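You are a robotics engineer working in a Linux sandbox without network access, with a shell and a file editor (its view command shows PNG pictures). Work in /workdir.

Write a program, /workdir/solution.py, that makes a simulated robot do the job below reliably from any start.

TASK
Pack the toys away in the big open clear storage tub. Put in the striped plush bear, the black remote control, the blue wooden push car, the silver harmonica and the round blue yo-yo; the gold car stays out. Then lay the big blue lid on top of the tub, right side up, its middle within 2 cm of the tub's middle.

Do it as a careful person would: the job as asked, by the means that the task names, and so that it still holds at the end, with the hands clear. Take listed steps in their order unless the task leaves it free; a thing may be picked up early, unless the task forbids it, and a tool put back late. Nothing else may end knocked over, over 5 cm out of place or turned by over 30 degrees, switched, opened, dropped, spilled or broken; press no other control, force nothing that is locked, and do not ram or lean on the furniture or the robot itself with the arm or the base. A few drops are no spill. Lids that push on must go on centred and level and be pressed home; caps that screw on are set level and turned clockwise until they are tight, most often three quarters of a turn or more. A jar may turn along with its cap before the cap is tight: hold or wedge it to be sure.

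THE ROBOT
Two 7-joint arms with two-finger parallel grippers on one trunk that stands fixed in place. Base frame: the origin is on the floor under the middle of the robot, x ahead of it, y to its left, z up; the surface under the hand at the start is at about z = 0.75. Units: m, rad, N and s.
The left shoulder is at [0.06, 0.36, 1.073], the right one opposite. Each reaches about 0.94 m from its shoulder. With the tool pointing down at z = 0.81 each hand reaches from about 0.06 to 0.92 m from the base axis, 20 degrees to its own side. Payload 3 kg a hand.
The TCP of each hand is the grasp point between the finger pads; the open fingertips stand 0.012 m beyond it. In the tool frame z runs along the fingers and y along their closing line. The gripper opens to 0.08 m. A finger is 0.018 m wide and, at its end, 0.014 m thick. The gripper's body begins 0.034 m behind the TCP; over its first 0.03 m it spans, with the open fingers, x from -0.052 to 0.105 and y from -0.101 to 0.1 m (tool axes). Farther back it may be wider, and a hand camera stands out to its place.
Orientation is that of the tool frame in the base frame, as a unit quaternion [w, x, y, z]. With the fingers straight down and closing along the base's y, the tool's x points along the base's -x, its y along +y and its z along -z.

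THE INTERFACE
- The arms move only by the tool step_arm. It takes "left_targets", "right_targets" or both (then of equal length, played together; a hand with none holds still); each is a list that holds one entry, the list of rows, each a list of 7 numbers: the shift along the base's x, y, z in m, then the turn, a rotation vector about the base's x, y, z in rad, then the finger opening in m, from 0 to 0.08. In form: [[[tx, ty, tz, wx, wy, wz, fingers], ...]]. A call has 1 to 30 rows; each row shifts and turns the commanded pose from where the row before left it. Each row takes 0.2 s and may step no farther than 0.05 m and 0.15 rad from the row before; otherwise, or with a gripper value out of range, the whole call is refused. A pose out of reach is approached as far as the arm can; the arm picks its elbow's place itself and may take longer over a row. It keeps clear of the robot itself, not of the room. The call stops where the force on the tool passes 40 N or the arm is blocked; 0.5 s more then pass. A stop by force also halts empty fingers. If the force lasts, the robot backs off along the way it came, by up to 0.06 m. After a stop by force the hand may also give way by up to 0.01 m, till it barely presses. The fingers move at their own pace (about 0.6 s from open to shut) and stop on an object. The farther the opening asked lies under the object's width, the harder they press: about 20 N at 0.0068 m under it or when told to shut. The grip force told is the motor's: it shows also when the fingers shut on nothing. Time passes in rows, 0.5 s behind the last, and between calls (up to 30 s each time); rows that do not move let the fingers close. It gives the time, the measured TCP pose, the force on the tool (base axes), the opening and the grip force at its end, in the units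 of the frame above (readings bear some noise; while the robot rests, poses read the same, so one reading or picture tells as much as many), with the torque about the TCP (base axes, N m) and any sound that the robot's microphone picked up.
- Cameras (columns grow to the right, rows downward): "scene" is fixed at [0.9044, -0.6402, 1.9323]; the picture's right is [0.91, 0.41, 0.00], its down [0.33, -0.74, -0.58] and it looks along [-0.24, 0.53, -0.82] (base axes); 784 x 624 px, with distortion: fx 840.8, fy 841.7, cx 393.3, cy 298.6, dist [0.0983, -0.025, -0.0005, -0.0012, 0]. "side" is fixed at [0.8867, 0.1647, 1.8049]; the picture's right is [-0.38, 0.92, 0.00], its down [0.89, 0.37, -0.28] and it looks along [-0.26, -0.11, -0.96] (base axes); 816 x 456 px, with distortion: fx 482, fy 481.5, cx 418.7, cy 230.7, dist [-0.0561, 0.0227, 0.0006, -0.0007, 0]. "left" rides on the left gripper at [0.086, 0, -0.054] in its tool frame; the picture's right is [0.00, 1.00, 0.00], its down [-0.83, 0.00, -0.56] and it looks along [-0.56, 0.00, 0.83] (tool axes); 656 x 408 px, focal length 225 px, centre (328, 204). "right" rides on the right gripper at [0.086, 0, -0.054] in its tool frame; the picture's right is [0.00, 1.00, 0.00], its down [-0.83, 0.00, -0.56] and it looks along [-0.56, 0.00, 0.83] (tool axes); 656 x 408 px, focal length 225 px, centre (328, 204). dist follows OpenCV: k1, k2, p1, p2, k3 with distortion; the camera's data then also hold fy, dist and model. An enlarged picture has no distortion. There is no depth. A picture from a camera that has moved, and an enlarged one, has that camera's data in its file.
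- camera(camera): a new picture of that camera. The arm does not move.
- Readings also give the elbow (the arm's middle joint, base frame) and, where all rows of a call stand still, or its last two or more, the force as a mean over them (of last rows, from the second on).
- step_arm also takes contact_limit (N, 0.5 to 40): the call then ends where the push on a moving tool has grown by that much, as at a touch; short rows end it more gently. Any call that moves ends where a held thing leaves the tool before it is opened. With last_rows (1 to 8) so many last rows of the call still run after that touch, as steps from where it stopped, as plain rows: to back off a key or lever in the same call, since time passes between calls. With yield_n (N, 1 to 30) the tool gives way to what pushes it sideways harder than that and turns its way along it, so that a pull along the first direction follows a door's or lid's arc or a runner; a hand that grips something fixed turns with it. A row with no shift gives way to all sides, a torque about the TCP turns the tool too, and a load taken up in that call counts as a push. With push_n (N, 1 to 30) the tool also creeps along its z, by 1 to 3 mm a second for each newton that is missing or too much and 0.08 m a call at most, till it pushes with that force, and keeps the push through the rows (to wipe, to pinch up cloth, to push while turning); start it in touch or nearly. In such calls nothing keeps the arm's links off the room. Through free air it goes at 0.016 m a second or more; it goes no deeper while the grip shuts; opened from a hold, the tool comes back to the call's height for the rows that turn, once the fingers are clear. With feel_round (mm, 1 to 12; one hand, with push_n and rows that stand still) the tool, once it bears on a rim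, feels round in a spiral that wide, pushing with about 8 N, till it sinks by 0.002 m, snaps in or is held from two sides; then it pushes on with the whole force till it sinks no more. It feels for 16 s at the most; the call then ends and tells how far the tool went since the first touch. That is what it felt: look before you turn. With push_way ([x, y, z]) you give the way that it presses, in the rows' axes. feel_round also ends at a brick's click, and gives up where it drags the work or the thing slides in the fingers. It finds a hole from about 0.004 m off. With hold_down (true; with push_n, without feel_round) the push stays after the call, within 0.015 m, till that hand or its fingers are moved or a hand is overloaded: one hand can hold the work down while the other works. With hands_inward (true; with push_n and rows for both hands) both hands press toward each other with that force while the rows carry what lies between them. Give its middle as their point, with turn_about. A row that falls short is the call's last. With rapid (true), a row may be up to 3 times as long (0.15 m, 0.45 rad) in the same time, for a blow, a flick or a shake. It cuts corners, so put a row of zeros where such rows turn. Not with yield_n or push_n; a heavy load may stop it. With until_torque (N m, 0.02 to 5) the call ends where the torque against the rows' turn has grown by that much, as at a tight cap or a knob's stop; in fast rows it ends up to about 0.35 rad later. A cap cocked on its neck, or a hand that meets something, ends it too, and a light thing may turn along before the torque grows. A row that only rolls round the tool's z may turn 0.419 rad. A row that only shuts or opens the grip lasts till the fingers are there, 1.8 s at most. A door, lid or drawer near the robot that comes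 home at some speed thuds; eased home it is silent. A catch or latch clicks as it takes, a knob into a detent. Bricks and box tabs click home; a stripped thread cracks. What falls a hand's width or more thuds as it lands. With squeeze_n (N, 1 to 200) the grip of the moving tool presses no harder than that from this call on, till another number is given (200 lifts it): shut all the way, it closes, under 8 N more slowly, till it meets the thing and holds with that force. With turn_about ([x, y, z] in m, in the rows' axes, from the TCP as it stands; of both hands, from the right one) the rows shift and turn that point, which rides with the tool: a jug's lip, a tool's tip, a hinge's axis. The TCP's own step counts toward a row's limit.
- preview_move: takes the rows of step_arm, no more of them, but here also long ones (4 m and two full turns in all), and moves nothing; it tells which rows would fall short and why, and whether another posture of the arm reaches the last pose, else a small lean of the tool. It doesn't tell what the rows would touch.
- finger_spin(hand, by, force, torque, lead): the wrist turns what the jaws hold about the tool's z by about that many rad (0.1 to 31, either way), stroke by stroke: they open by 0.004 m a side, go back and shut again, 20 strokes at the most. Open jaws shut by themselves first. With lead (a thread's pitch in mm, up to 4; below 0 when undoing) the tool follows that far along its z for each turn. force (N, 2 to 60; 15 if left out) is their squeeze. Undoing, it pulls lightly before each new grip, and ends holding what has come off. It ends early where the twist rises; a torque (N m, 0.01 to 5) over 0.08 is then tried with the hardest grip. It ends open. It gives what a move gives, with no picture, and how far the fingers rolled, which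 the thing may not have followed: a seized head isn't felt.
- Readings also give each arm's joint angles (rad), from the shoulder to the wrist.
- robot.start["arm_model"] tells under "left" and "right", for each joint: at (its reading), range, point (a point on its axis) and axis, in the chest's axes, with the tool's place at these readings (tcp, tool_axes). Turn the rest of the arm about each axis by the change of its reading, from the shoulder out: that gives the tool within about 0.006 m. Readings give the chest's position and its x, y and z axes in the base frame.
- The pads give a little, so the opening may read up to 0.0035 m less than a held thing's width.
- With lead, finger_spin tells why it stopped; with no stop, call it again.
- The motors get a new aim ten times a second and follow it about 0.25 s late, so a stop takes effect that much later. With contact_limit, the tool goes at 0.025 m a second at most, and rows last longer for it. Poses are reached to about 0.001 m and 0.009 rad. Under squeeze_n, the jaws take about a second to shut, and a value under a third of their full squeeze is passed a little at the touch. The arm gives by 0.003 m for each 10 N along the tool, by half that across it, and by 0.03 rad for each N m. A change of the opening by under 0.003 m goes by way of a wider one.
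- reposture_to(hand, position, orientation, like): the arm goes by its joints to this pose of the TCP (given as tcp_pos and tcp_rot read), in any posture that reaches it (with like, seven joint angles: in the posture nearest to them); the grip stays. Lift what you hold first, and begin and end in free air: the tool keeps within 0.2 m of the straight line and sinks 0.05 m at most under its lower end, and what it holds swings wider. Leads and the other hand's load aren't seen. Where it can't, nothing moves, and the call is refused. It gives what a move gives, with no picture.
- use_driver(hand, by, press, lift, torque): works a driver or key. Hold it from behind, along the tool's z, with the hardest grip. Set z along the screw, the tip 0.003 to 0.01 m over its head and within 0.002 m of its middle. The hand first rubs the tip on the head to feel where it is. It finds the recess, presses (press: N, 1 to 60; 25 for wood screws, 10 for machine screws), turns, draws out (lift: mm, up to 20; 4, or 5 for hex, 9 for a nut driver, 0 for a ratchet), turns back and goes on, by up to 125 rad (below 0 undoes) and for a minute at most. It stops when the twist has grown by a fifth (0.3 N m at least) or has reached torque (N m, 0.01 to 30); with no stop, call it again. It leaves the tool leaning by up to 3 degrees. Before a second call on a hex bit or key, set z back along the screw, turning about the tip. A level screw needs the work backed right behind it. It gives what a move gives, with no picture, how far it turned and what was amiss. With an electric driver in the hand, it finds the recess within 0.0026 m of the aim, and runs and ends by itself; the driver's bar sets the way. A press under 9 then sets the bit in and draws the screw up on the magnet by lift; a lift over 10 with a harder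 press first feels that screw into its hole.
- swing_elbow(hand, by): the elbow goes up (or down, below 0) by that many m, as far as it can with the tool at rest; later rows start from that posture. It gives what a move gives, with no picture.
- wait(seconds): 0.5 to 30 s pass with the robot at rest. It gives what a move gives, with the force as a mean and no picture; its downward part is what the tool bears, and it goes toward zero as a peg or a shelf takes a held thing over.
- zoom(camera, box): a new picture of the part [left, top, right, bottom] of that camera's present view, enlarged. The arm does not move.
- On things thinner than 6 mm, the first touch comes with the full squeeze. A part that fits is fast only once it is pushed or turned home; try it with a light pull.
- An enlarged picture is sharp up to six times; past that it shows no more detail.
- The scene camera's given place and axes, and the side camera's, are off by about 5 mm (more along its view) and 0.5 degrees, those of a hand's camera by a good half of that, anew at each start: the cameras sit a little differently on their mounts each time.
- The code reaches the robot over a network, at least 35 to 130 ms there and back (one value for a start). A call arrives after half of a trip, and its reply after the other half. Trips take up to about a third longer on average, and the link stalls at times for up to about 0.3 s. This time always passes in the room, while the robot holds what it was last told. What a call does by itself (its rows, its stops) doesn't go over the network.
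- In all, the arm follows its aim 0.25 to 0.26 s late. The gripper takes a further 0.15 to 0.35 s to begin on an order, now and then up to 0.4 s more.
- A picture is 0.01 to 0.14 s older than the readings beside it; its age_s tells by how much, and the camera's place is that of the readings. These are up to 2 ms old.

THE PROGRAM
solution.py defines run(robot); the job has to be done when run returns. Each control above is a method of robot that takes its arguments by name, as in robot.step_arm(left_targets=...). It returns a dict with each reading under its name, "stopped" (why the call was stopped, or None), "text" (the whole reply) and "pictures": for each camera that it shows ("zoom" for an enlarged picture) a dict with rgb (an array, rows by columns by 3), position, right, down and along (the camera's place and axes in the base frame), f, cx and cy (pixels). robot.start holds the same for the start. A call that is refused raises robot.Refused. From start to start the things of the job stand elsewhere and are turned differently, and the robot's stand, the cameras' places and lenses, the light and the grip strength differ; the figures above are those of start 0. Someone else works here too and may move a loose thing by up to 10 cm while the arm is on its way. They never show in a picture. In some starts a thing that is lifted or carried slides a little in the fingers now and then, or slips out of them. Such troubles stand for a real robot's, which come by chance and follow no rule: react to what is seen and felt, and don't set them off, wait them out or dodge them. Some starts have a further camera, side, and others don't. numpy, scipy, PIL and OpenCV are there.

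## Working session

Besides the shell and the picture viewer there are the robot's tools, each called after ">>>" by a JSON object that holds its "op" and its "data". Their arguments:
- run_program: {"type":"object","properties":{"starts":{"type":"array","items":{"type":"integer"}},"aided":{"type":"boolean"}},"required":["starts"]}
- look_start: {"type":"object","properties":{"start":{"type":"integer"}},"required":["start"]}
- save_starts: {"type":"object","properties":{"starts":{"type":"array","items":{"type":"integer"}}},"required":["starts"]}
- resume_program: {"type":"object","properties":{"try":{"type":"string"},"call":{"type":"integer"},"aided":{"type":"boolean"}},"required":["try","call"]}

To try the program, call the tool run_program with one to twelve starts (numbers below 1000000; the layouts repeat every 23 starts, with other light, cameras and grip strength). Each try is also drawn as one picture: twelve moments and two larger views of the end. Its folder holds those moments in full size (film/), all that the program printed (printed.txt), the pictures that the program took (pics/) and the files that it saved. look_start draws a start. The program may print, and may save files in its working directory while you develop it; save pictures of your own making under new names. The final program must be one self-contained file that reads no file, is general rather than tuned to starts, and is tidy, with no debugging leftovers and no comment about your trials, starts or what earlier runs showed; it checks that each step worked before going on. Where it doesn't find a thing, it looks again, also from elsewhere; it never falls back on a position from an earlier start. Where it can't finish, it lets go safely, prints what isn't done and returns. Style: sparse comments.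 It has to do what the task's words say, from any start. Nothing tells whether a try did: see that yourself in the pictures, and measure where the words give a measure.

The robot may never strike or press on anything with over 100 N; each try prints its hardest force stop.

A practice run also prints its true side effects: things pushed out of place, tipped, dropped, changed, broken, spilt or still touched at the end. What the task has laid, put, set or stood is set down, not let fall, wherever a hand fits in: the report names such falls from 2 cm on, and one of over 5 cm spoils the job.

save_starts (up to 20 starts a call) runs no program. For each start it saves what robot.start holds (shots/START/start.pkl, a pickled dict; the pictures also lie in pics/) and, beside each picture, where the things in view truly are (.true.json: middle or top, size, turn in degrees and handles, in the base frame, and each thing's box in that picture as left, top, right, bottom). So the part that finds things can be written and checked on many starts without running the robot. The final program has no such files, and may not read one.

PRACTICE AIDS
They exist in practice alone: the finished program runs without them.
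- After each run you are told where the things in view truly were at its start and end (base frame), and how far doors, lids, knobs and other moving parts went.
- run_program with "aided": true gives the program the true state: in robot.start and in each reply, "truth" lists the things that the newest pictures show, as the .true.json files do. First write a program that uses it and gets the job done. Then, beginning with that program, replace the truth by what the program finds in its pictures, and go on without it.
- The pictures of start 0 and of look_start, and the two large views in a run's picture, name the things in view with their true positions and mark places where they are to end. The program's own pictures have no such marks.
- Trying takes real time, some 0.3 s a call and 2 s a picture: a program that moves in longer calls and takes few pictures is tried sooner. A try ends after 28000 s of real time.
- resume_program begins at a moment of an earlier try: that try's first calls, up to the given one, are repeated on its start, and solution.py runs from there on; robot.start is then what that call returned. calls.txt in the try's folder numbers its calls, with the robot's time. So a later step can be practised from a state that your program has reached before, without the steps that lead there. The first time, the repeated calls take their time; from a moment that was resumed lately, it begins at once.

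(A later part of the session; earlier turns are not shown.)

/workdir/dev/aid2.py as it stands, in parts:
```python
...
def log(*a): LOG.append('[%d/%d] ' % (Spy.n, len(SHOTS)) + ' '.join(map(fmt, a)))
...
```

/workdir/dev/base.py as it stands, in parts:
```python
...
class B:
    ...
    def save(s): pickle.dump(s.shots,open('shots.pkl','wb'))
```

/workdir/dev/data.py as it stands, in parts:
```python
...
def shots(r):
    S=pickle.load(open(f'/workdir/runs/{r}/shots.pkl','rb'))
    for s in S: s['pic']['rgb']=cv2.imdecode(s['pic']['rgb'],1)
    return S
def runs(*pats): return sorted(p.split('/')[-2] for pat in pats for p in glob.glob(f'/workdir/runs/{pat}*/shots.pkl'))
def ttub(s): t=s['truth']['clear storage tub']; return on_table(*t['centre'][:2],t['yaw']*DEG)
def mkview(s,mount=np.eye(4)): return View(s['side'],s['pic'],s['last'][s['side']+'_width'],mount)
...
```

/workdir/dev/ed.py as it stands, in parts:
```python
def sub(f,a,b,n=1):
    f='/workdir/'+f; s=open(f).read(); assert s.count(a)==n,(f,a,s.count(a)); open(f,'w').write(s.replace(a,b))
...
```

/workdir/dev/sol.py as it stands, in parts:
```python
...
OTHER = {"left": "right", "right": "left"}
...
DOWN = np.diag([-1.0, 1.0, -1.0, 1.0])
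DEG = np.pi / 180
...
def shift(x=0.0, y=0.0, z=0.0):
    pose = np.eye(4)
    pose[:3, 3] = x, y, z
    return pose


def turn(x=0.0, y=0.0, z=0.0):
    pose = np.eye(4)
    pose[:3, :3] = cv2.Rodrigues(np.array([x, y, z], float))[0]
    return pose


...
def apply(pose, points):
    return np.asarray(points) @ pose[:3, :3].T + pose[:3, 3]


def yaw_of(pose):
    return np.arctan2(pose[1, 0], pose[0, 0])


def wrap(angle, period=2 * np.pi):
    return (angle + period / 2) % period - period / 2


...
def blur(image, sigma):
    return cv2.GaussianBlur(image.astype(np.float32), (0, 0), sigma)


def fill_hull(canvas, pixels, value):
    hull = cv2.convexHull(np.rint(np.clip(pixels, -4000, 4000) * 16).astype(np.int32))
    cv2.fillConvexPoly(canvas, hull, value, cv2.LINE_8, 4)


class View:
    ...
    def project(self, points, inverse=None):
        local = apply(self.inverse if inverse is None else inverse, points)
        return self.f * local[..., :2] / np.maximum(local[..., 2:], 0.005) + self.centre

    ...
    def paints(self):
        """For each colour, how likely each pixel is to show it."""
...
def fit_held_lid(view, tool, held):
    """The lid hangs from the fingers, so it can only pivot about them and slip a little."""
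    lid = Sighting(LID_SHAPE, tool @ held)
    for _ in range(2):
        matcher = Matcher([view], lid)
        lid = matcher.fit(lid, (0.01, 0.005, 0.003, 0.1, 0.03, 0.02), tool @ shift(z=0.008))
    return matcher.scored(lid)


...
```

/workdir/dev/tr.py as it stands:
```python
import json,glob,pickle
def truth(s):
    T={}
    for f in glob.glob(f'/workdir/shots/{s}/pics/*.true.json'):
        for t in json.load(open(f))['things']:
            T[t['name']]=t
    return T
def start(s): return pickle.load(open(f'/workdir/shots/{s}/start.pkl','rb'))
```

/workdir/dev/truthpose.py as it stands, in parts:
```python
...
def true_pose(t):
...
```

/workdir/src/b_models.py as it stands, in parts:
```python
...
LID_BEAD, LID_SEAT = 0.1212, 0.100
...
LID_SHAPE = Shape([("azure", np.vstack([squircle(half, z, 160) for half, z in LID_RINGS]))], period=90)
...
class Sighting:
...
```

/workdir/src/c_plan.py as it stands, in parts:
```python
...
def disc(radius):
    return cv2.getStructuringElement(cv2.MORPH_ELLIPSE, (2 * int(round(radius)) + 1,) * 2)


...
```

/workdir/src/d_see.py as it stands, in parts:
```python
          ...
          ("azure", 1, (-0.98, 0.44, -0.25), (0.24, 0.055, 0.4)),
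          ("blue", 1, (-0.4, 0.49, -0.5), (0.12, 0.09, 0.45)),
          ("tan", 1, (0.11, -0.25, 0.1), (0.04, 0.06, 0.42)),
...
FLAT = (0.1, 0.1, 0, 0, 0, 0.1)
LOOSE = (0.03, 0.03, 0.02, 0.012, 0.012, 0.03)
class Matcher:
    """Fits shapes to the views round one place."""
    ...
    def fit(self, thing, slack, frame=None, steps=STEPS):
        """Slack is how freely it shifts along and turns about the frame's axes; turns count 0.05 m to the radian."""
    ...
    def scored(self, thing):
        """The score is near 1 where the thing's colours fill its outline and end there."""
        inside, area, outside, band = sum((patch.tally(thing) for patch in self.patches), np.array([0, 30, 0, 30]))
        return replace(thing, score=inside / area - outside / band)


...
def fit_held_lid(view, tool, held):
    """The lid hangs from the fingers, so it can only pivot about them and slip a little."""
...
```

```bash
cd /workdir && cat src/g_job.py; cat dev/build.sh dev/aid2.py dev/brief.sh dev/data.py dev/ed.py
```

```text
# ---------------------------------------------------------------- the job

class Job:
    def __init__(self, robot):
        self.arms = Arms(robot)
        self.world = World(robot, self.arms)
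        self.grasp = None
        self.tried = []
        self.tries, self.draws, self.repacks = Counter(), Counter(), Counter()
        self.unsighted = set()

    def undone(self):
        """The toys that are not in the tub below its rim, and the lid unless it lies level and centred on top."""
        world = self.world
        done = [toy for toy, thing in world.packed().items() if thing.top < TABLE + TUB_HEIGHT - 0.004 or self.repacks[toy] > 1]
        lid = world.things.get(LID)
        if lid and gap(lid.pose, world.tub) < 0.011 and abs(lid.pose[2, 3] - TABLE - LID_SEAT) < 0.014 and lid.tilt < 6 * DEG:
            done.append(LID)
        return [item for item in (*TOYS, LID) if item not in done]

    def work(self):
        """Pack the toys in their order, leaving one for later only if it resists, then lay the lid on."""
        trouble = "it does not come right"
        for _ in range(45):
            try:
                self.world.refresh()
                undone = self.undone()
                if not undone:
                    return
                item = min(undone, key=lambda item: (item is LID, self.tries[item] // 6))
                self.tries[item] += 1
                if self.tries[item] > 11:
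                    break
                self.cover() if item is LID else self.pack(item)
            except Halt as halt:
                trouble = str(halt)
                self.recover()
        raise GiveUp(trouble)

    def recover(self):
        """Set down what is still held where it was taken from, and lift the hand."""
        if not self.grasp:
            return
        arms, side, home = self.arms, self.grasp.side, self.grasp.tool
        with suppress(Halt):
            arms.park(OTHER[side])
            if arms.holds(side) and gap(arms.aim[side], home) > 0.012:
                arms.go(side, *arms.route(side, shift(z=0.06) @ home), stride=0.02)
        if arms.holds(side):
            arms.feel(side, at_height(arms.aim[side], home[2, 3]))
        self.let_go(self.grasp.opening)

    def let_go(self, opening):
        arms, side, self.grasp = self.arms, self.grasp.side, None
        arms.set_fingers(side, opening)
        here = arms.aim[side]
        arms.follow({side: [at_height(here, max(here[2, 3] + 0.03, TABLE + 0.15))]}, 0.015)

    def take(self, item, grasp):
        """Lower the hand round the thing, watching that it stays put, and grip it. Gives the grasp as made."""
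        arms, world, side = self.arms, self.world, grasp.side
        self.tried.append(grasp.tool)
        for confirmed in (False, True):
            arms.reach(side, shift(z=0.1) @ grasp.tool)
            thing, seen = world.things[item], world.recheck(item, side)
            if seen.score < SEEN or gap(seen.pose, thing.pose) > 0.015:
                world.lose(item, thing.middle)
                raise Halt(f"the {item.name} is not where it was")
            world.things[item] = seen
            if drift(thing, seen) > 0.02:
                raise Halt(f"the {item.name} lies otherwise")
            grasp = self.grasp = replace(grasp, tool=seen.pose @ np.linalg.inv(thing.pose) @ grasp.tool)
            arms.opening[side] = grasp.opening
            arms.go(side, shift(z=0.06) @ grasp.tool)
            if arms.feel(side, grasp.tool, 3.5) > grasp.grip.leeway:
                world.lose(item, seen.middle)
                raise Halt(f"the fingers do not get round the {item.name}")
            if confirmed:
                break
            late = world.recheck(item, side)
            if late.score > 0.35 and drift(seen, late) < 0.014:
                break
            self.let_go(grasp.opening)
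        arms.set_fingers(side, 0.0, 10 if grasp.grip.risk else 200)
        world.lose(item, seen.middle)
        if not -(0.05 if item.soft else 0.009) < arms.width(side) - grasp.grip.width < 0.007:
            raise Halt(f"the {item.name} is not gripped")
        return grasp

    def pack(self, toy):
        world = self.world
        thing = world.things[toy]
        self.repacks[toy] += toy in world.packed()
        others = world.obstacles(toy)
        options = grasps(toy, thing, others, self.tried)
        plan = plan_stow(toy, thing, options, Packer(world.tub, world.packed(toy)))
        draw = None
        if not plan or self.draws[toy] < 2 and (plan[0].cost > 3 or plan[1].cost > 0.045 or plan[1].fall > 0.018):
            draw = plan_draw(thing, options, others, world.tub)
        if draw and (not plan or np.linalg.norm(draw[1]) > 0.015):
            self.draw(toy, self.take(toy, draw[0]), *draw[1:])
        elif plan:
            self.stow(toy, thing.shape, self.take(toy, plan[0]), plan[1])
        else:
            world.lose(toy, thing.middle)
            raise Halt(f"there is no way to grip the {toy.name}")

    def carry(self, item, *waypoints, stride):
        """Move what is held, noting where it is in case it slips."""
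        side = self.grasp.side
        try:
            self.arms.go(side, *waypoints, stride=stride)
        finally:
            self.world.lose(item, (self.arms.pose(side) @ self.grasp.held)[:3, 3])

    def draw(self, toy, grasp, move, lift):
        """Shift the toy to where it can be gripped better."""
        goal = shift(*move) @ grasp.tool
        self.carry(toy, shift(z=lift) @ grasp.tool, at_height(goal, grasp.tool[2, 3] + lift), stride=0.012)
        self.arms.feel(grasp.side, shift(z=-0.002) @ goal)
        self.let_go(grasp.opening)
        self.draws[toy] += 1

    def stow(self, toy, shape, grasp, stow):
        arms, world, side = self.arms, self.world, grasp.side
        high = TABLE + 0.14 + grasp.grip.z
        self.carry(toy, at_height(grasp.tool, high), at_height(stow.tool, high), stride=0.03)
        for margin in (0.0, 0.004, 0.008):
            held = Sighting(shape, arms.pose(side) @ grasp.held)
            if not world.track_tub([world.shoot(side)], [held]) and toy not in self.unsighted:
                self.unsighted.add(toy)
                raise Halt("the tub is not where it was")
            stow = Packer(world.tub, world.packed(), margin).best(toy, shape, grasp)
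            if not stow:
                break
            self.carry(toy, at_height(stow.tool, high - 0.01), stride=0.02)
            left = arms.feel(side, shift(z=-0.001) @ stow.tool)
            if not arms.holds(side):
                raise Halt(f"the {toy.name} slipped")
            if left < 0.009 + 2 * margin:
                self.let_go(release_opening(toy, grasp.grip))
                world.put(toy, Sighting(shape, stow.rest))
                return
            self.carry(toy, at_height(arms.aim[side], high), stride=0.02)
        raise Halt(f"there is no room for the {toy.name}")

    def cover(self):
        arms, world = self.arms, self.world
        grasp, seat = plan_lid(world.things[LID].pose, world.tub, world.obstacles(LID), self.tried)
        grasp = self.take(LID, grasp)
        side, other = grasp.side, OTHER[grasp.side]
        over = world.tub @ seat @ np.linalg.inv(grasp.held)
        self.carry(LID, at_height(grasp.tool, TRAVEL), at_height(over, TRAVEL), stride=0.02)
        x, y = world.tub[:2, 3] + (-0.03, 0.29 * SIDES[other])
        arms.travel({other: looking_from(x, y, 0.33, SIDES[side] * 80 * DEG, 52 * DEG)})
        # The lid sags from the fingers; the other hand's camera shows how to level it.
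        held = grasp.held
        for above in (0.07, 0.02, -0.003):
            view, tool = world.shoot(other), arms.pose(side)
            lid = fit_held_lid(view, tool, held)
            if lid.score < SEEN:
                raise Halt("the lid is not in the hand")
            if not world.track_tub([view], [lid]) and above > 0.05 and LID not in self.unsighted:
                self.unsighted.add(LID)
                raise Halt("the tub is not where it was")
            held = np.linalg.inv(tool) @ lid.pose
            goal = shift(z=above) @ world.tub @ seat @ np.linalg.inv(held)
            if above > 0:
                self.carry(LID, goal, stride=0.009)
        if arms.feel(side, goal, 3) > 0.018:
            raise Halt("the lid does not go down on the tub")
        self.let_go(0.03)
        world.put(LID, Sighting(LID_SHAPE, world.tub @ seat))
        world.track_tub([world.shoot(other)], [world.things[LID]])


def run(robot):
    job = Job(robot)
    try:
        job.work()
    except (GiveUp, robot.Refused) as trouble:
        job.recover()
        print(f"Stopped, because {trouble}. Not in place:", ", ".join(item.name for item in job.undone()))
    for side in SIDES:
        with suppress(Halt):
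            job.arms.park(side)
#!/bin/bash
cd /workdir; cat src/[a-z]_*.py > dev/sol.py; cat dev/sol.py "$@" > solution.py


import pickle, time, traceback
np.set_printoptions(precision=3, suppress=True, linewidth=200)
NAMES[LID] = 'blue tub lid'
def fmt(x):
    if isinstance(x, (float, np.floating)): return '%.3f' % x
    if isinstance(x, tuple): return '(' + ' '.join(map(fmt, x)) + ')'
    return str(x)
LOG = []
def log(*a): LOG.append('[%d/%d] ' % (Spy.n, len(SHOTS)) + ' '.join(map(fmt, a)))
TRUTH, SHOTS = {}, []
WATCH = [*NAMES.values(), 'clear storage tub', 'gold toy car']
class Spy:
    n = 0
    def __init__(s, r): s.r = r; s.start = r.start; s.Refused = r.Refused; s.note(r.start)
    def note(s, o):
        for t in o.get('truth') or ():
            old = TRUTH.get(t['name'])
            if old and t['name'] in WATCH and 'left_width' in o:
                d = np.subtract(t['centre'], old['centre'])
                if np.linalg.norm(d) > 0.004 and (o['left_gripper_force'] < 3 and o['right_gripper_force'] < 3 or t['name'] in WATCH[-2:]): log('   t %.0f %s moved' % (o['clock'], t['name']), d, 'tilt', t.get('tilt'))
            TRUTH[t['name']] = t
        if o.get('stopped') and 'as much as was asked' not in o['stopped']: log('   STOP', o['stopped'][:160])
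        return o
    def __getattr__(s, k):
        def f(**a):
            Spy.n += 1
            try: o = s.note(getattr(s.r, k)(**a))
            except s.Refused as e: log('   REFUSED', k, str(e)[:200]); raise
            if k == 'reposture_to': log('   reposture', a['hand'], np.array(a['like']), np.array(o[a['hand'] + '_joint angles']))
            return o
        return f
def terr(item, th):
    t = TRUTH.get(NAMES[item])
    if not t: return ''
    h = {BEAR: 0.03, CAR: 0.0353}.get(item, th.shape.height / 2) if th.shape is item.shapes[0] else th.shape.height / 2
    e = (apply(th.pose, [0, 0, h]) - t['centre']) * 1000
    dy = wrap(yaw_of(th.pose) - yaw_of(true_pose(t)), th.shape.period * DEG or 1e-6) / DEG
    return '%s%s e%s y%.0f t%.0f/%s s%.2f' % (item.name.split()[-1][:4], item.shapes.index(th.shape) or '', e.round().astype(int), dy, th.tilt / DEG, t.get('tilt'), th.score)
def tuberr(w):
    t = TRUTH.get('clear storage tub')
    return t and 'tub e%s y%.0f' % (((w.tub[:2, 3] - t['centre'][:2]) * 1000).round().astype(int), wrap(yaw_of(w.tub) / DEG - t['yaw'], 90))
def hook(cls, name, after=None, before=None):
    f = getattr(cls, name) if cls else globals()[name]
    def g(*a, **k):
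        before and before(*a, **k)
        r = f(*a, **k)
        after and after(r, *a, **k)
        return r
    setattr(cls, name, g) if cls else globals().__setitem__(name, g)
def shot(v, w, side):
    tag = '/'.join(f.name for f in traceback.extract_stack()[-7:-2] if f.name != 'g')
    p = dict(rgb=cv2.imencode('.png', v.rgb)[1], f=v.f, cx=v.centre[0] + .5, cy=v.centre[1] + .5, position=v.given[:3, 3], right=v.given[:3, 0], down=v.given[:3, 1], along=v.given[:3, 2])
    SHOTS.append(dict(tag=tag, side=side, pic=p, truth=dict(TRUTH), mounts=w.mounts, tub=w.tub, things={i.name: (i.shapes.index(t.shape), t.pose) for i, t in w.things.items()}, lost={i.name: p for i, p in w.lost.items()}, last={k: x for k, x in w.arms.reading.items() if k not in ('pictures', 'truth', 'text')}))
hook(World, 'shoot', shot)
hook(World, 'survey', lambda r, w: log('survey', tuberr(w), *[terr(i, t) for i, t in w.things.items()]))
hook(World, 'inspect', lambda r, w: log('inspect', tuberr(w), *[terr(i, t) for i, t in w.things.items() if w.in_tub(t.middle)]))
hook(World, 'find', lambda r, w, i, v: len(v) < 4 and log('find', terr(i, w.things[i]) if r else 'FAILED'))
hook(World, 'recheck', lambda r, w, i, s: log('  recheck', terr(i, r), 'drift', drift(w.things[i], r)))
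hook(World, 'track_tub', lambda r, w, v, h=(): (h or not r) and log('  track', r, tuberr(w)))
hook(Job, 'take', lambda r, j, i, g: log('  width', j.arms.width(g.side)), lambda j, i, g: log('TAKE', i.name, g.side, 'cost', g.cost, 'grip', (g.grip.x, g.grip.angle, g.grip.risk), 'lean', (lean_and_yaw(g.side, g.tool)[0][:2] / DEG).round()))
hook(Job, 'draw', None, lambda j, t, g, m, l: log('  DRAW', m, l))
hook(Job, 'stow', None, lambda j, t, sh, g, s: log('  stow fall', s.fall, 'cost', s.cost))
hook(Arms, 'feel', lambda r, *a: r > 0.003 and log('  feel left', r))
hook(Halt, '__init__', lambda r, h, m: log('HALT', m[:100]))
hook(None, 'fit_held_lid', lambda r, *a: log('  held', terr(LID, r)))
_run = run
def run(robot):
    t = time.process_time()
    try: _run(Spy(robot))
    finally:
        pickle.dump(SHOTS, open('shots.pkl', 'wb')); log('cpu', time.process_time() - t)
        open('log.txt', 'w').write('\n'.join(LOG) + '\n')
#!/bin/bash
# brief.sh RUN : notable events of each try
for d in /workdir/runs/$1_start*; do echo "== ${d##*_} $(cat $d/printed.txt 2>/dev/null | tr -d '\n' | cut -c1-200)"
python - $d <<'P'
import sys,re
for l in open(sys.argv[1]+'/log.txt'):
    l=re.sub(' +',' ',l.strip()); show=False
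    if re.search('HALT|FAILED|REFUSED|DRAW|track False',l): show=True
    if 'STOP' in l and 'left the tool' not in l: show=True
    m=re.search(r'moved \[(.*)\]',l)
    if m:
        d=[abs(float(x)) for x in m[1].split()]; show=max(d)>.02 or 'gold' in l or ('tub moved' in l and max(d)>.007)
    m=re.search(r'feel left (\S+)',l)
    if m: show=float(m[1])>.0075
    m=re.search(r'TAKE.*cost (\S+)',l)
    if m: show=float(m[1])>7
    if 'survey' in l and not re.match(r'\[2[0-5]/12',l): show=True
    if show: print('  ',re.sub(r'stopped in row (\d+) \(\w+ hand\): ',r'row \1 ',l)[:110])
P
done
from lib import *
def shots(r):
    S=pickle.load(open(f'/workdir/runs/{r}/shots.pkl','rb'))
    for s in S: s['pic']['rgb']=cv2.imdecode(s['pic']['rgb'],1)
    return S
def runs(*pats): return sorted(p.split('/')[-2] for pat in pats for p in glob.glob(f'/workdir/runs/{pat}*/shots.pkl'))
def ttub(s): t=s['truth']['clear storage tub']; return on_table(*t['centre'][:2],t['yaw']*DEG)
def mkview(s,mount=np.eye(4)): return View(s['side'],s['pic'],s['last'][s['side']+'_width'],mount)
def perr(a,b,per=2*np.pi): return np.r_[(a[:3,3]-b[:3,3])*1000,wrap(yaw_of(a)-yaw_of(b),per)/DEG].round(1)
MOUNTS=pickle.load(open('/workdir/dev/mounts.pkl','rb'))
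def outline(im,v,th,k=1,col=(0,255,0)):
    for p in th.shape.parts:
        h=cv2.convexHull(np.rint(((v.project(apply(th.pose,p.skin))+.5)*k-.5)*16).astype(np.int32)); cv2.polylines(im,[h],True,col,1,cv2.LINE_AA,4)
def crop(v,things,size=400,gain=1.5,pad=1.25):
    P=v.project(apply(things[0].pose,things[0].shape.skin)); c=(P.min(0)+P.max(0))/2; k=size/(np.ptp(P,axis=0).max()*pad)
    k=min(k,5); im=cv2.resize((255*(v.rgb/255.)**(1/gain)).astype(np.uint8),None,fx=k,fy=k,interpolation=cv2.INTER_CUBIC)
    for th,col in zip(things,[(0,255,0),(255,0,0),(0,255,255),(255,0,255),(255,255,0)]): outline(im,v,th,k,col)
    return cv2.getRectSubPix(im,(size,size),tuple(map(float,c*k)))
ITEMS={i.name:i for i in (*TOYS,LID)}
def world_at(r,idx):
    S=shots(r); MM=pickle.load(open('/workdir/dev/m13.pkl','rb')); w=World(None,None); w.mounts=MM.get(r) or S[-1]['mounts']
    things=lambda s:{ITEMS[n]:Sighting(ITEMS[n].shapes[k],p) for n,(k,p) in s['things'].items()}
    s=next(s for s in S if 'inspect' in s['tag'])
    w.clutter=map_clutter([mkview(x,w.mounts[x['side']]) for x in S[:8]],[*things(s).values(),Sighting(TUB,s['tub'])])
    w.things,w.tub=things(S[idx]),S[idx]['tub']
    return w,S
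def gs(g): return '%s c%.1f x%.3f z%.3f r%.1f op%.3f lean%s'%(g.side,g.cost,g.grip.x,g.grip.z,g.grip.risk,g.opening,(lean_and_yaw(g.side,g.tool)[0][:2]/DEG).round())
def relief_im(cl,truth):
    im=cv2.applyColorMap(np.clip(cl.z/0.08*255,0,255).astype(np.uint8),cv2.COLORMAP_JET)[:,:,::-1].copy()
    for n,t in truth.items():
        if 'size' in t and 'yaw' in t:
            box=apply(on_table(*t['centre'][:2],t['yaw']*DEG),np.array([(1,1,0),(1,-1,0),(-1,-1,0),(-1,1,0)])*np.array(t['size'])/2)
            cv2.polylines(im,[np.rint((box[:,:2]-CORNER)/CELL)[:,::-1].astype(np.int32)],True,(255,255,255))
    return im[100:520,150:900][::-1,::-1]
def sub(f,a,b,n=1):
    f='/workdir/'+f; s=open(f).read(); assert s.count(a)==n,(f,a,s.count(a)); open(f,'w').write(s.replace(a,b))
def between(f,a,b,new):
    f='/workdir/'+f; s=open(f).read(); i=s.index(a); j=s.index(b,i+1) if b else len(s); open(f,'w').write(s[:i]+new+s[j:])
```

```bash
cd /workdir && cat dev/lib.py | head -60; cat /tmp/c5.py; ls runs | tail -30; cat dev/truthpose.py
```

```text
import sys,time; sys.path.insert(0,'/workdir/dev')
from tr import *; from mont import mont
exec(open('/workdir/dev/sol.py').read()+open('/workdir/dev/truthpose.py').read())
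np.set_printoptions(precision=3,suppress=True,linewidth=200)
import sys; sys.path.insert(0,'dev')
from data import *
MM=pickle.load(open('dev/m13.pkl','rb'))
def e(f,tr): return '%s y%.1f t%.1f/%s s%.2f'%(((f.middle-tr['centre'])*1000).round().astype(int),wrap(yaw_of(f.pose)-tr['yaw']*DEG,np.pi/2)/DEG,f.tilt/DEG,tr['tilt'],f.score)
for r in runs('012','013'):
    S=shots(r); held=None; out=[]
    for i,s in enumerate(S):
        v=mkview(s,MM[r][s['side']]); tr=s['truth']['blue tub lid']
        if 'cover/take' in s['tag'] and held is None:
            th=Sighting(LID_SHAPE,s['things']['lid'][1]); m=Matcher([v],th); out.append('re '+e(m.scored(m.fit(th,FLAT)),tr)[:-13])
        if s['tag'].endswith('work/cover'):
            side=OTHER[s['side']]; L=s['last']
            if L[side+'_width']>.02: continue
            tool=shift(*L[side+'_tcp_pos']); tool[:3,:3]=Rotation.from_quat(np.roll(L[side+'_tcp_rot'],-1)).as_matrix()
            if held is None:
                held=min((np.linalg.inv(shift(0,LID_BEAD,.017)@turn(z=h)@DOWN) for h in (0,np.pi)),key=lambda h:np.linalg.norm((tool@h)[:3,3]-tr['centre']))
            f=fit_held_lid(v,tool,held); held=np.linalg.inv(tool)@f.pose
            t,_,sh=fit_tub([v],ttub(s),[f])
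            out.append('H '+e(f,tr)+' tub%s %.2f'%(perr(t,ttub(s))[[0,1,3]].round().astype(int),sh))
        if held is not None and 'inspect' in s['tag'] and tr['centre'][2]>.8:
            th=Sighting(LID_SHAPE,ttub(s)@shift(z=LID_SEAT)); m=Matcher([v,mkview(S[i+1],MM[r][s['side']])],th)
            out.append('ON '+e(m.scored(m.fit(th,LOOSE)),tr)); break
    print(r[-2:],' | '.join(out).replace('  ',' '))
012_start0
012_start47
012_start49
012_start53
013_start71
013_start73
013_start74
013_start75
013_start77
013_start78
013_start79
013_start80
013_start84
013_start85
013_start87
013_start88
014_start12
014_start74
014_start80
014_start88
015_start19
015_start8
016_start12
016_start22
016_start45
016_start62
016_start80
016_start84
016_start85
016_start87


NAMES = {BEAR: 'striped plush bear', REMOTE: 'black remote control', CAR: 'blue wooden push car', HARMONICA: 'harmonica', YOYO: 'yo-yo'}
def true_pose(t):
    c = np.array(t['centre'])
    if 'corners' in t:
        C = np.array(t['corners']); ant = C[np.argmax(np.linalg.norm(C - c, axis=1))] - c
        yaw = np.arctan2(ant[1], ant[0]) - np.arctan2(np.sqrt(max(0, 0.039**2 - (ant[2] + 0.001)**2)), 0.076) + np.pi
        return on_table(c[0], c[1], yaw, c[2] - 0.78)
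    h = {'blue wooden push car': 0.0353}.get(t['name'], t['size'][2] / 2)
    return on_table(c[0], c[1], t['yaw'] * DEG, c[2] - h - TABLE)
```

```bash
cd /workdir && cat > /tmp/d1.py <<'E'
import sys; sys.path.insert(0,'dev')
from data import *
def feats(v):
    red, green, blue = cv2.split(np.log(blur(v.rgb, 0.8) + 4))
    table = (blue - green < -0.7) & (np.abs(red - green - 0.37) < 0.25)
    warmth, light = 0.0, 4.3
    if table.mean() > 0.03:
        warmth, light = float(np.median((red - green)[table])) - 0.32, float(np.percentile(green[table], 85))
    return np.dstack([red - green - warmth, blue - green + 0.7 * warmth, green - (light + 4.3) / 2])
A=[]
for r in runs('013','016'):
    S=shots(r); out=[]
    for i,s in enumerate(S):
        if 'cover/take' in s['tag'] or s['tag'].endswith('work/cover'):
            tr=s['truth']['blue tub lid']
            if tr['tilt']>3: continue
            v=mkview(s,s['mounts'][s['side']])
            m=np.zeros(v.clear.shape,np.uint8); fill_hull(m,v.project(apply(true_pose(tr),LID_SHAPE.hull)),1)
            m=(cv2.erode(m,disc(4))>0)&(cv2.erode(v.clear,disc(4))>0)
            F=feats(v)[m]; p=v.paints['azure'][m]
            bad=(p<.6)&(F[:,1]>.15)
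            out.append('%.2f'%bad.mean())
            if bad.mean()>.04: out.append(str(np.median(F[bad],0).round(2))+str(np.median(v.rgb[m][bad],0)))
            k=np.random.permutation(len(F))[:3000]; A.append(np.c_[F,p][k])
    print(r,*out)
A=np.vstack(A); np.save('/tmp/lidpx.npy',A)
for lo in np.arange(-2,.6,.2):
    k=(A[:,2]>lo)&(A[:,2]<lo+.2)&(A[:,1]>.15)
    if k.sum()>20: print(round(lo,1),k.sum(),np.percentile(A[k,0],[5,50,95]),np.percentile(A[k,1],[5,50,95]),A[k,3].mean().round(2))
E
python /tmp/d1.py
```

```text
013_start71 0.05 [-1.34  0.58 -1.05][ 2. 20. 41.] 0.04 [-0.94  0.62 -1.37][ 3. 14. 31.] 0.11 [-1.16  0.59 -1.14][ 4. 21. 41.] 0.14 [-1.27  0.58 -1.05][ 3. 21. 42.] 0.08 [-1.08  0.58 -1.29][ 3. 17. 33.] 0.08 [-1.07  0.59 -1.23][ 3. 19. 36.] 0.12 [-1.07  0.58 -1.19][ 3. 20. 38.] 0.11 [-1.4   0.58 -1.03][ 4. 24. 45.] 0.12 [-1.43  0.58 -0.98][ 4. 26. 49.]
013_start73 0.02 0.01 0.06 [-1.4   0.58 -0.83][ 3.  28.  54.5] 0.12 [-1.35  0.59 -0.89][ 3. 24. 48.] 0.07 [-1.55  0.59 -0.76][ 3.  28.  56.5]
013_start74 0.04 [-1.55  0.58 -0.64][ 4. 33. 62.] 0.01 0.04 0.03 0.04
013_start75 0.14 [-1.71  0.53 -0.42][ 4. 46. 80.] 0.06 [-1.14  0.58 -1.28][ 2. 16. 33.] 0.14 [-1.7   0.53 -0.47][ 4. 43. 76.] 0.07 [-1.1   0.59 -1.31][ 2. 15. 31.] 0.06 [-0.89  0.56 -1.61][ 2. 11. 22.] 0.05 [-1.1   0.55 -1.4 ][ 2. 15. 28.] 0.05 [-1.11  0.56 -1.4 ][ 2. 15. 28.]
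013_start77 0.01 0.00 0.02 0.01 0.01
013_start78 0.04 0.05 [-0.87  0.62 -1.23][ 3. 14. 28.] 0.01 0.02 0.02 0.05 [-1.68  0.53 -0.3 ][  6.  62. 109.] 0.08 [-0.91  0.57 -1.57][ 3. 14. 28.] 0.03 0.10 [-1.04  0.57 -1.31][ 3. 17. 33.] 0.09 [-1.14  0.57 -1.26][ 3. 19. 37.] 0.07 [-1.22  0.58 -1.25][ 3. 20. 38.]
013_start79 0.01 0.00 0.08 [-0.98  0.58 -1.56][ 2. 13. 26.] 0.10 [-1.07  0.58 -1.38][ 2. 14. 29.] 0.08 [-1.18  0.59 -1.33][ 2. 15. 31.]
013_start80 0.01 0.02 0.01 0.03 0.03 0.01 0.02 0.01 0.05 [-1.54  0.56 -0.93][ 3. 23. 44.] 0.07 [-1.25  0.56 -1.24][ 2. 17. 35.] 0.07 [-1.51  0.56 -1.04][ 3. 22. 42.] 0.06 [-0.76  0.56 -1.57][ 3. 11. 22.] 0.02 0.02 0.02 0.05 [-1.1   0.56 -1.4 ][ 2. 16. 31.] 0.02 0.01 0.02 0.05 [-1.58  0.55 -0.87][ 3. 24. 45.] 0.01 0.05 [-1.53  0.55 -0.94][ 2. 24. 45.] 0.03 0.05 [-0.86  0.59 -1.43][ 2. 12. 24.] 0.06 [-1.22  0.56 -1.26][ 2. 17. 34.] 0.06 [-0.79  0.57 -1.71][ 2. 10. 21.] 0.03 0.05 [-1.57  0.53 -0.99][ 2. 25. 47.] 0.03
013_start84 0.04 [-1.39  0.59 -1.11][ 3. 21. 41.] 0.01 0.03 0.04 0.03
013_start85
013_start87 0.12 [-0.28  0.28  0.37][ 86. 119. 161.] 0.03 0.05 [-1.74  0.55 -0.34][ 5. 52. 93.] 0.05 [-1.71  0.55 -0.36][ 4. 51. 93.] 0.05 [-1.73  0.56 -0.39][ 4. 47. 87.]
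013_start88 0.03 0.02 0.02 0.03 0.03
016_start12 0.04 [-1.75  0.5  -0.32][ 5. 55. 95.] 0.01 0.03 0.03 0.02
016_start22 0.04 [-1.3   0.56 -1.24][ 2. 19. 37.] 0.03 0.06 [-0.99  0.58 -1.46][ 1. 13. 27.] 0.11 [-1.13  0.58 -1.29][ 2. 15. 30.] 0.10 [-1.34  0.57 -1.22][ 2. 17. 33.]
016_start45 0.36 [-1.24  0.61 -1.13][ 3. 21. 42.] 0.14 [-1.49  0.58 -0.88][ 3. 24. 49.] 0.26 [-1.47  0.58 -0.78][ 4. 30. 58.] 0.16 [-1.24  0.6  -1.09][ 3. 19. 39.] 0.05 [-1.    0.6  -1.53][ 1. 14. 28.] 0.07 [-1.04  0.56 -1.38][ 2. 16. 32.] 0.07 [-1.43  0.57 -1.18][ 2. 19. 39.]
016_start62 0.05 [-1.78  0.47 -0.32][ 4. 52. 86.] 0.04 0.07 [-0.81  0.54 -1.64][ 1. 10. 19.] 0.06 [-0.91  0.55 -1.6 ][ 1. 10. 20.] 0.05 [-1.07  0.55 -1.52][ 1. 12. 23.]
016_start80 0.00 0.01 0.00 0.06 [-1.09  0.58 -1.44][ 1. 14. 28.] 0.07 [-1.11  0.57 -1.34][ 2. 15. 30.] 0.05 [-1.32  0.56 -1.25][ 2. 19. 36.]
016_start84 0.04 0.01 0.03 0.04 0.03
016_start85 0.08 [-1.73  0.52 -0.38][ 5. 48. 79.] 0.03 0.07 [-1.14  0.57 -1.34][ 2. 15. 30.] 0.10 [-1.24  0.58 -1.3 ][ 2. 16. 30.] 0.06 [-1.34  0.58 -1.24][ 2. 18. 35.]
016_start87 0.08 [-0.28  0.27  0.34][ 78. 108. 146.] 0.03 0.05 [-1.7   0.55 -0.39][ 4.  49.  87.5] 0.07 [-1.7   0.56 -0.44][ 4. 45. 81.] 0.05 [-1.74  0.55 -0.39][ 4. 49. 89.]
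-2.0 891 [-0.997 -0.807 -0.532] [0.532 0.644 0.746] 0.1
-1.8 1586 [-1.134 -0.891 -0.585] [0.518 0.614 0.71 ] 0.14
-1.6 2421 [-1.263 -0.969 -0.66 ] [0.494 0.58  0.671] 0.27
-1.4 5512 [-1.419 -1.056 -0.688] [0.467 0.554 0.637] 0.5
-1.2 15707 [-1.458 -1.104 -0.76 ] [0.455 0.529 0.608] 0.72
-1.0 32575 [-1.496 -1.114 -0.673] [0.429 0.503 0.573] 0.86
-0.8 63480 [-1.471 -1.087 -0.69 ] [0.413 0.494 0.557] 0.93
-0.6 64310 [-1.482 -0.948 -0.627] [0.402 0.468 0.534] 0.95
-0.4 78228 [-1.618 -1.139 -0.705] [0.405 0.479 0.536] 0.94
-0.2 98201 [-1.422 -0.994 -0.627] [0.388 0.459 0.522] 0.97
-0.0 25975 [-1.18  -0.771 -0.363] [0.323 0.419 0.495] 0.92
0.2 8098 [-0.776 -0.417 -0.286] [0.282 0.347 0.448] 0.79
0.4 2971 [-0.735 -0.581 -0.364] [0.331 0.39  0.425] 0.82
```

```bash
cd /workdir && cat > /tmp/d2.py <<'E'
import sys; sys.path.insert(0,'dev')
from data import *
MM=pickle.load(open('dev/m13.pkl','rb'))
def e(f,tr): return np.r_[(f.middle-tr['centre'])*1000,wrap(yaw_of(f.pose)-tr['yaw']*DEG,np.pi/2)/DEG,f.tilt/DEG-tr['tilt'],f.score]
R={'re':[],'H':[],'ON':[]}
for r in runs('013','016'):
    S=shots(r); held=None; out=[]
    for i,s in enumerate(S):
        M=MM.get(r) or S[-1]['mounts']
        tr=s['truth']['blue tub lid']
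        if 'cover' in s['tag'] or held is not None: v=mkview(s,M[s['side']])
        if 'cover/take' in s['tag'] and held is None:
            th=Sighting(LID_SHAPE,s['things']['lid'][1]); m=Matcher([v],th); R['re'].append(e(m.scored(m.fit(th,FLAT)),tr))
        if s['tag'].endswith('work/cover'):
            side=OTHER[s['side']]; L=s['last']
            if L[side+'_width']>.02: continue
            tool=shift(*L[side+'_tcp_pos']); tool[:3,:3]=Rotation.from_quat(np.roll(L[side+'_tcp_rot'],-1)).as_matrix()
            if held is None:
                held=min((np.linalg.inv(shift(0,LID_BEAD,.017)@turn(z=h)@DOWN) for h in (0,np.pi)),key=lambda h:np.linalg.norm((tool@h)[:3,3]-tr['centre']))
            f=fit_held_lid(v,tool,held); held=np.linalg.inv(tool)@f.pose
            R['H'].append(e(f,tr)); out.append(e(f,tr)[:4].round().astype(int))
        if held is not None and 'inspect' in s['tag'] and tr['centre'][2]>.8:
            th=Sighting(LID_SHAPE,ttub(s)@shift(z=LID_SEAT)); m=Matcher([v,mkview(S[i+1],M[s['side']])],th)
            R['ON'].append(e(m.scored(m.fit(th,LOOSE)),tr)); break
    if len(sys.argv)>1: print(r,*out)
for k,a in R.items():
    a=np.array(a); print(k,len(a),'mean',a.mean(0).round(2),'rms',np.sqrt((a**2).mean(0)).round(2),'max',np.abs(a).max(0).round(1),'min s',a[:,-1].min().round(2))
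E
python /tmp/d2.py; python - <<'E'
import sys; sys.path.insert(0,'/workdir/dev')
from ed import *
sub('src/d_see.py','''          ("blue", 1, (-0.4''','''          ("azure", 0.6, (-1.25, 0.57, -1.0), (0.3, 0.06, 0.45)),
          ("blue", 1, (-0.4''')
E
dev/build.sh dev/truthpose.py dev/aid2.py; python /tmp/d2.py v
```

```text
re 44 mean [-0.68  1.14  0.    0.48  0.    0.88] rms [2.18 4.91 0.   1.8  0.   0.88] max [12.  25.4  0.   6.9  0.   1. ] min s 0.58
H 58 mean [ 4.67 -0.21 -4.1   0.36  4.82  0.82] rms [27.1   6.32 19.43  6.53 21.17  0.83] max [151.1  43.3 100.   36.5 106.2   0.9] min s 0.07
ON 19 mean [-0.13  0.34  0.27 -0.13  0.24  0.83] rms [0.81 0.61 0.41 0.51 0.5  0.83] max [1.7 1.5 0.8 1.6 1.4 0.9] min s 0.66
013_start71 [ 0 -1  1 -1] [-1 -1  1  0] [ 0 -2 -1 -1]
013_start73 [-1  2 -1  0] [ 0  1 -1  1] [0 2 1 0]
013_start74 [1 2 0 1] [1 1 0 1] [-1 -1 -1  1]
013_start75 [-1 -1  0  0] [-1  0 -1  1] [-1  0 -1  1]
013_start77 [1 1 0 1] [ 1  1 -1  1] [0 1 0 0]
013_start78 [ 0  9  6 -3] [0 2 0 1] [0 2 1 1]
013_start79 [-1  0  0 -2] [ 0  2 -1 -2] [-1 -1  0 -1]
013_start80 [-1 -5  2  2] [148   2 -95   1] [ 143   -5 -112    5] [ 151  -15 -109    4]
013_start84 [-1  1  0  2] [-1  2  1  1] [ 0  2 -1  1]
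013_start85
013_start87 [-1  3  1  0] [0 4 2 0] [0 3 2 0]
013_start88 [-1  3  1  2] [-1  3  1  1] [-1  3  1  1]
016_start12 [ 0 -1 -1  0] [0 2 0 0] [0 1 0 0]
016_start22 [ 0  0 -3  4] [-1  0 -1  2] [ 0 -1 -2  1]
016_start45 [ 0  0 -1  0] [ 0 -1  0  0] [ 0 -1 -1 -1]
016_start62 [-1  0  1  1] [0 1 1 0] [0 0 0 0]
016_start80 [-1 -1  0  1] [-1 -1  0  2] [-1 -2  1  2]
016_start84 [0 2 1 0] [0 3 1 1] [0 3 1 0]
016_start85 [-1 -1 -1 -1] [-1  0 -1  0] [ 0 -1 -1  0]
016_start87 [0 4 3 0] [ 0  5  4 -1] [0 4 3 0]
re 44 mean [-0.28  1.21  0.    0.33  0.    0.92] rms [1.18 4.88 0.   1.53 0.   0.92] max [ 2.4 25.4  0.   4.9  0.   1. ] min s 0.75
H 58 mean [ 7.38  0.54 -5.26  0.52  4.08  0.86] rms [33.58  3.15 24.1   1.48 17.85  0.88] max [151.1  15.3 112.2   4.9  83.5   1. ] min s 0.08
ON 19 mean [-0.19  0.32  0.23 -0.2   0.24  0.96] rms [0.71 0.77 0.38 0.58 0.46 0.96] max [1.6 1.5 0.8 1.6 1.2 1. ] min s 0.93
```

```bash
cd /workdir && sed -i 's/if L\[side+._width.\]>.02: continue/if L[side+"_width"]>.02 or len(out)>2 or r=="013_start80" and out: continue/' /tmp/d2.py && for sl in "0.01, 0.001, 0.003, 0.1, 0.03, 0.02" "0.01, 0, 0.002, 0.1, 0.03, 0.02"; do sed "s/0.01, 0.005, 0.003, 0.1, 0.03, 0.02/$sl/" -i dev/sol.py; python /tmp/d2.py v | grep -E "87|88|84|78|^H"; dev/build.sh dev/truthpose.py dev/aid2.py; done
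```

```text
013_start78 [-1  6  4 -2] [-1  1  0  0] [-2  2  1  0]
013_start84 [-1  1  0  3] [-1  1  0  2] [ 0  2 -1  1]
013_start87 [0 3 1 0] [0 3 1 0] [ 0  1  0 -1]
013_start88 [-1  3  1  2] [-1  3  1  1] [-1  3  1  1]
016_start84 [0 1 0 0] [0 1 0 0] [ 0  1  0 -1]
016_start87 [1 2 2 0] [ 0  2  1 -1] [0 2 0 0]
re 44 mean [-0.28  1.21  0.    0.33  0.    0.92] rms [1.18 4.88 0.   1.53 0.   0.92] max [ 2.4 25.4  0.   4.9  0.   1. ] min s 0.75
H 55 mean [-0.46  0.26  0.13  0.36  0.12  0.9 ] rms [0.77 1.74 1.14 1.15 0.73 0.9 ] max [1.7 5.9 3.9 4.  1.9 1. ] min s 0.82
013_start78 [-1  6  4 -2] [-1  1  0  0] [-2  2  1  0]
013_start84 [-1  1  0  3] [0 1 0 2] [ 0  2 -1  2]
013_start87 [0 3 1 0] [0 3 1 0] [ 0  1  0 -1]
013_start88 [-1  3  1  2] [-1  3  1  1] [-1  3  1  1]
016_start84 [-1  1  1  0] [0 1 0 0] [0 1 1 0]
016_start87 [ 1  3  3 -1] [ 2  4  3 -2] [ 0  1  1 -1]
re 44 mean [-0.28  1.21  0.    0.33  0.    0.92] rms [1.18 4.88 0.   1.53 0.   0.92] max [ 2.4 25.4  0.   4.9  0.   1. ] min s 0.75
H 55 mean [-0.41  0.38  0.28  0.27  0.16  0.9 ] rms [0.81 1.74 1.23 1.23 0.79 0.9 ] max [2.  5.9 3.9 4.  1.8 1. ] min s 0.82
```

```bash
cd /workdir; sed -i "s/0.01, 0.005, 0.003, 0.1, 0.03, 0.02/0.01, 0.001, 0.003, 0.1, 0.03, 0.02/" src/d_see.py; cat /tmp/c11.py; grep -E "TAKE|DRAW|moved|feel" runs/016_start85/log.txt | cut -c1-150 | sed -n 1,60p
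```

```text
import sys; sys.path.insert(0,'dev')
from data import *
ims=[]
for r,idx,toy in (('013_start85',30,YOYO),('013_start84',49,YOYO),('013_start87',15,REMOTE),('013_start87',33,CAR),('015_start8',12,REMOTE)):
    w,S=world_at(r,idx) if r[2]=='3' else (None,None)
    if not w: continue
    ims.append(relief_im(w.clutter,S[11]['truth']))
    for d in ((0,0),(.002,0),(.006,0),(.012,0))[:4 if toy is YOYO else 1]:
        th=replace(w.things[toy],pose=shift(*d)@w.things[toy].pose); t=time.time(); o=w.obstacles(toy); G=grasps(toy,th,o,[]); t1=time.time()-t
        D=plan_draw(th,G,o,w.tub)
        print(r,toy.name,th.pose[:2,3],len(G),'%.1fs'%t1,[gs(g) for g in G[:2]],'\n     DRAW',D and (gs(D[0]),D[1],D[2]))
mont(ims[:3],2,(750,420),'v/cl.png')
[31/14] TAKE plush bear left cost 0.000 grip (0.000 0.000 0.000) lean [ 0. -0.]
[45/17]    t 95 striped plush bear moved [-0.008  0.    -0.003] tilt None
[50/19] TAKE remote control right cost 0.000 grip (0.024 0.000 0.000) lean [ 0. -0.]
[65/22]    t 143 black remote control moved [ 0.     0.001 -0.009] tilt 0
[71/24] TAKE push car left cost 0.500 grip (-0.009 1.571 0.000) lean [0. 8.]
[90/29] TAKE harmonica right cost 0.000 grip (0.000 0.000 0) lean [ 0. -0.]
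[104/32]    t 243 blue wooden push car moved [0.004 0.001 0.   ] tilt 0
[112/34] TAKE yo-yo left cost 9.225 grip (0.016 0.000 6.500) lean [-13. -31.]
[119/36]   DRAW [-0.127 -0.1    0.   ] 0.004
[120/36]    t 287 clear storage tub moved [-0.006  0.005  0.   ] tilt 0
[136/40] TAKE yo-yo right cost 0.500 grip (0.000 0.000 0) lean [ 0. -8.]
[150/43]    t 365 yo-yo moved [-0.004  0.004 -0.012] tilt 0
[158/45] TAKE lid left cost 0.006 grip (0.000 0.000 0.000) lean [ 0. -0.]
```

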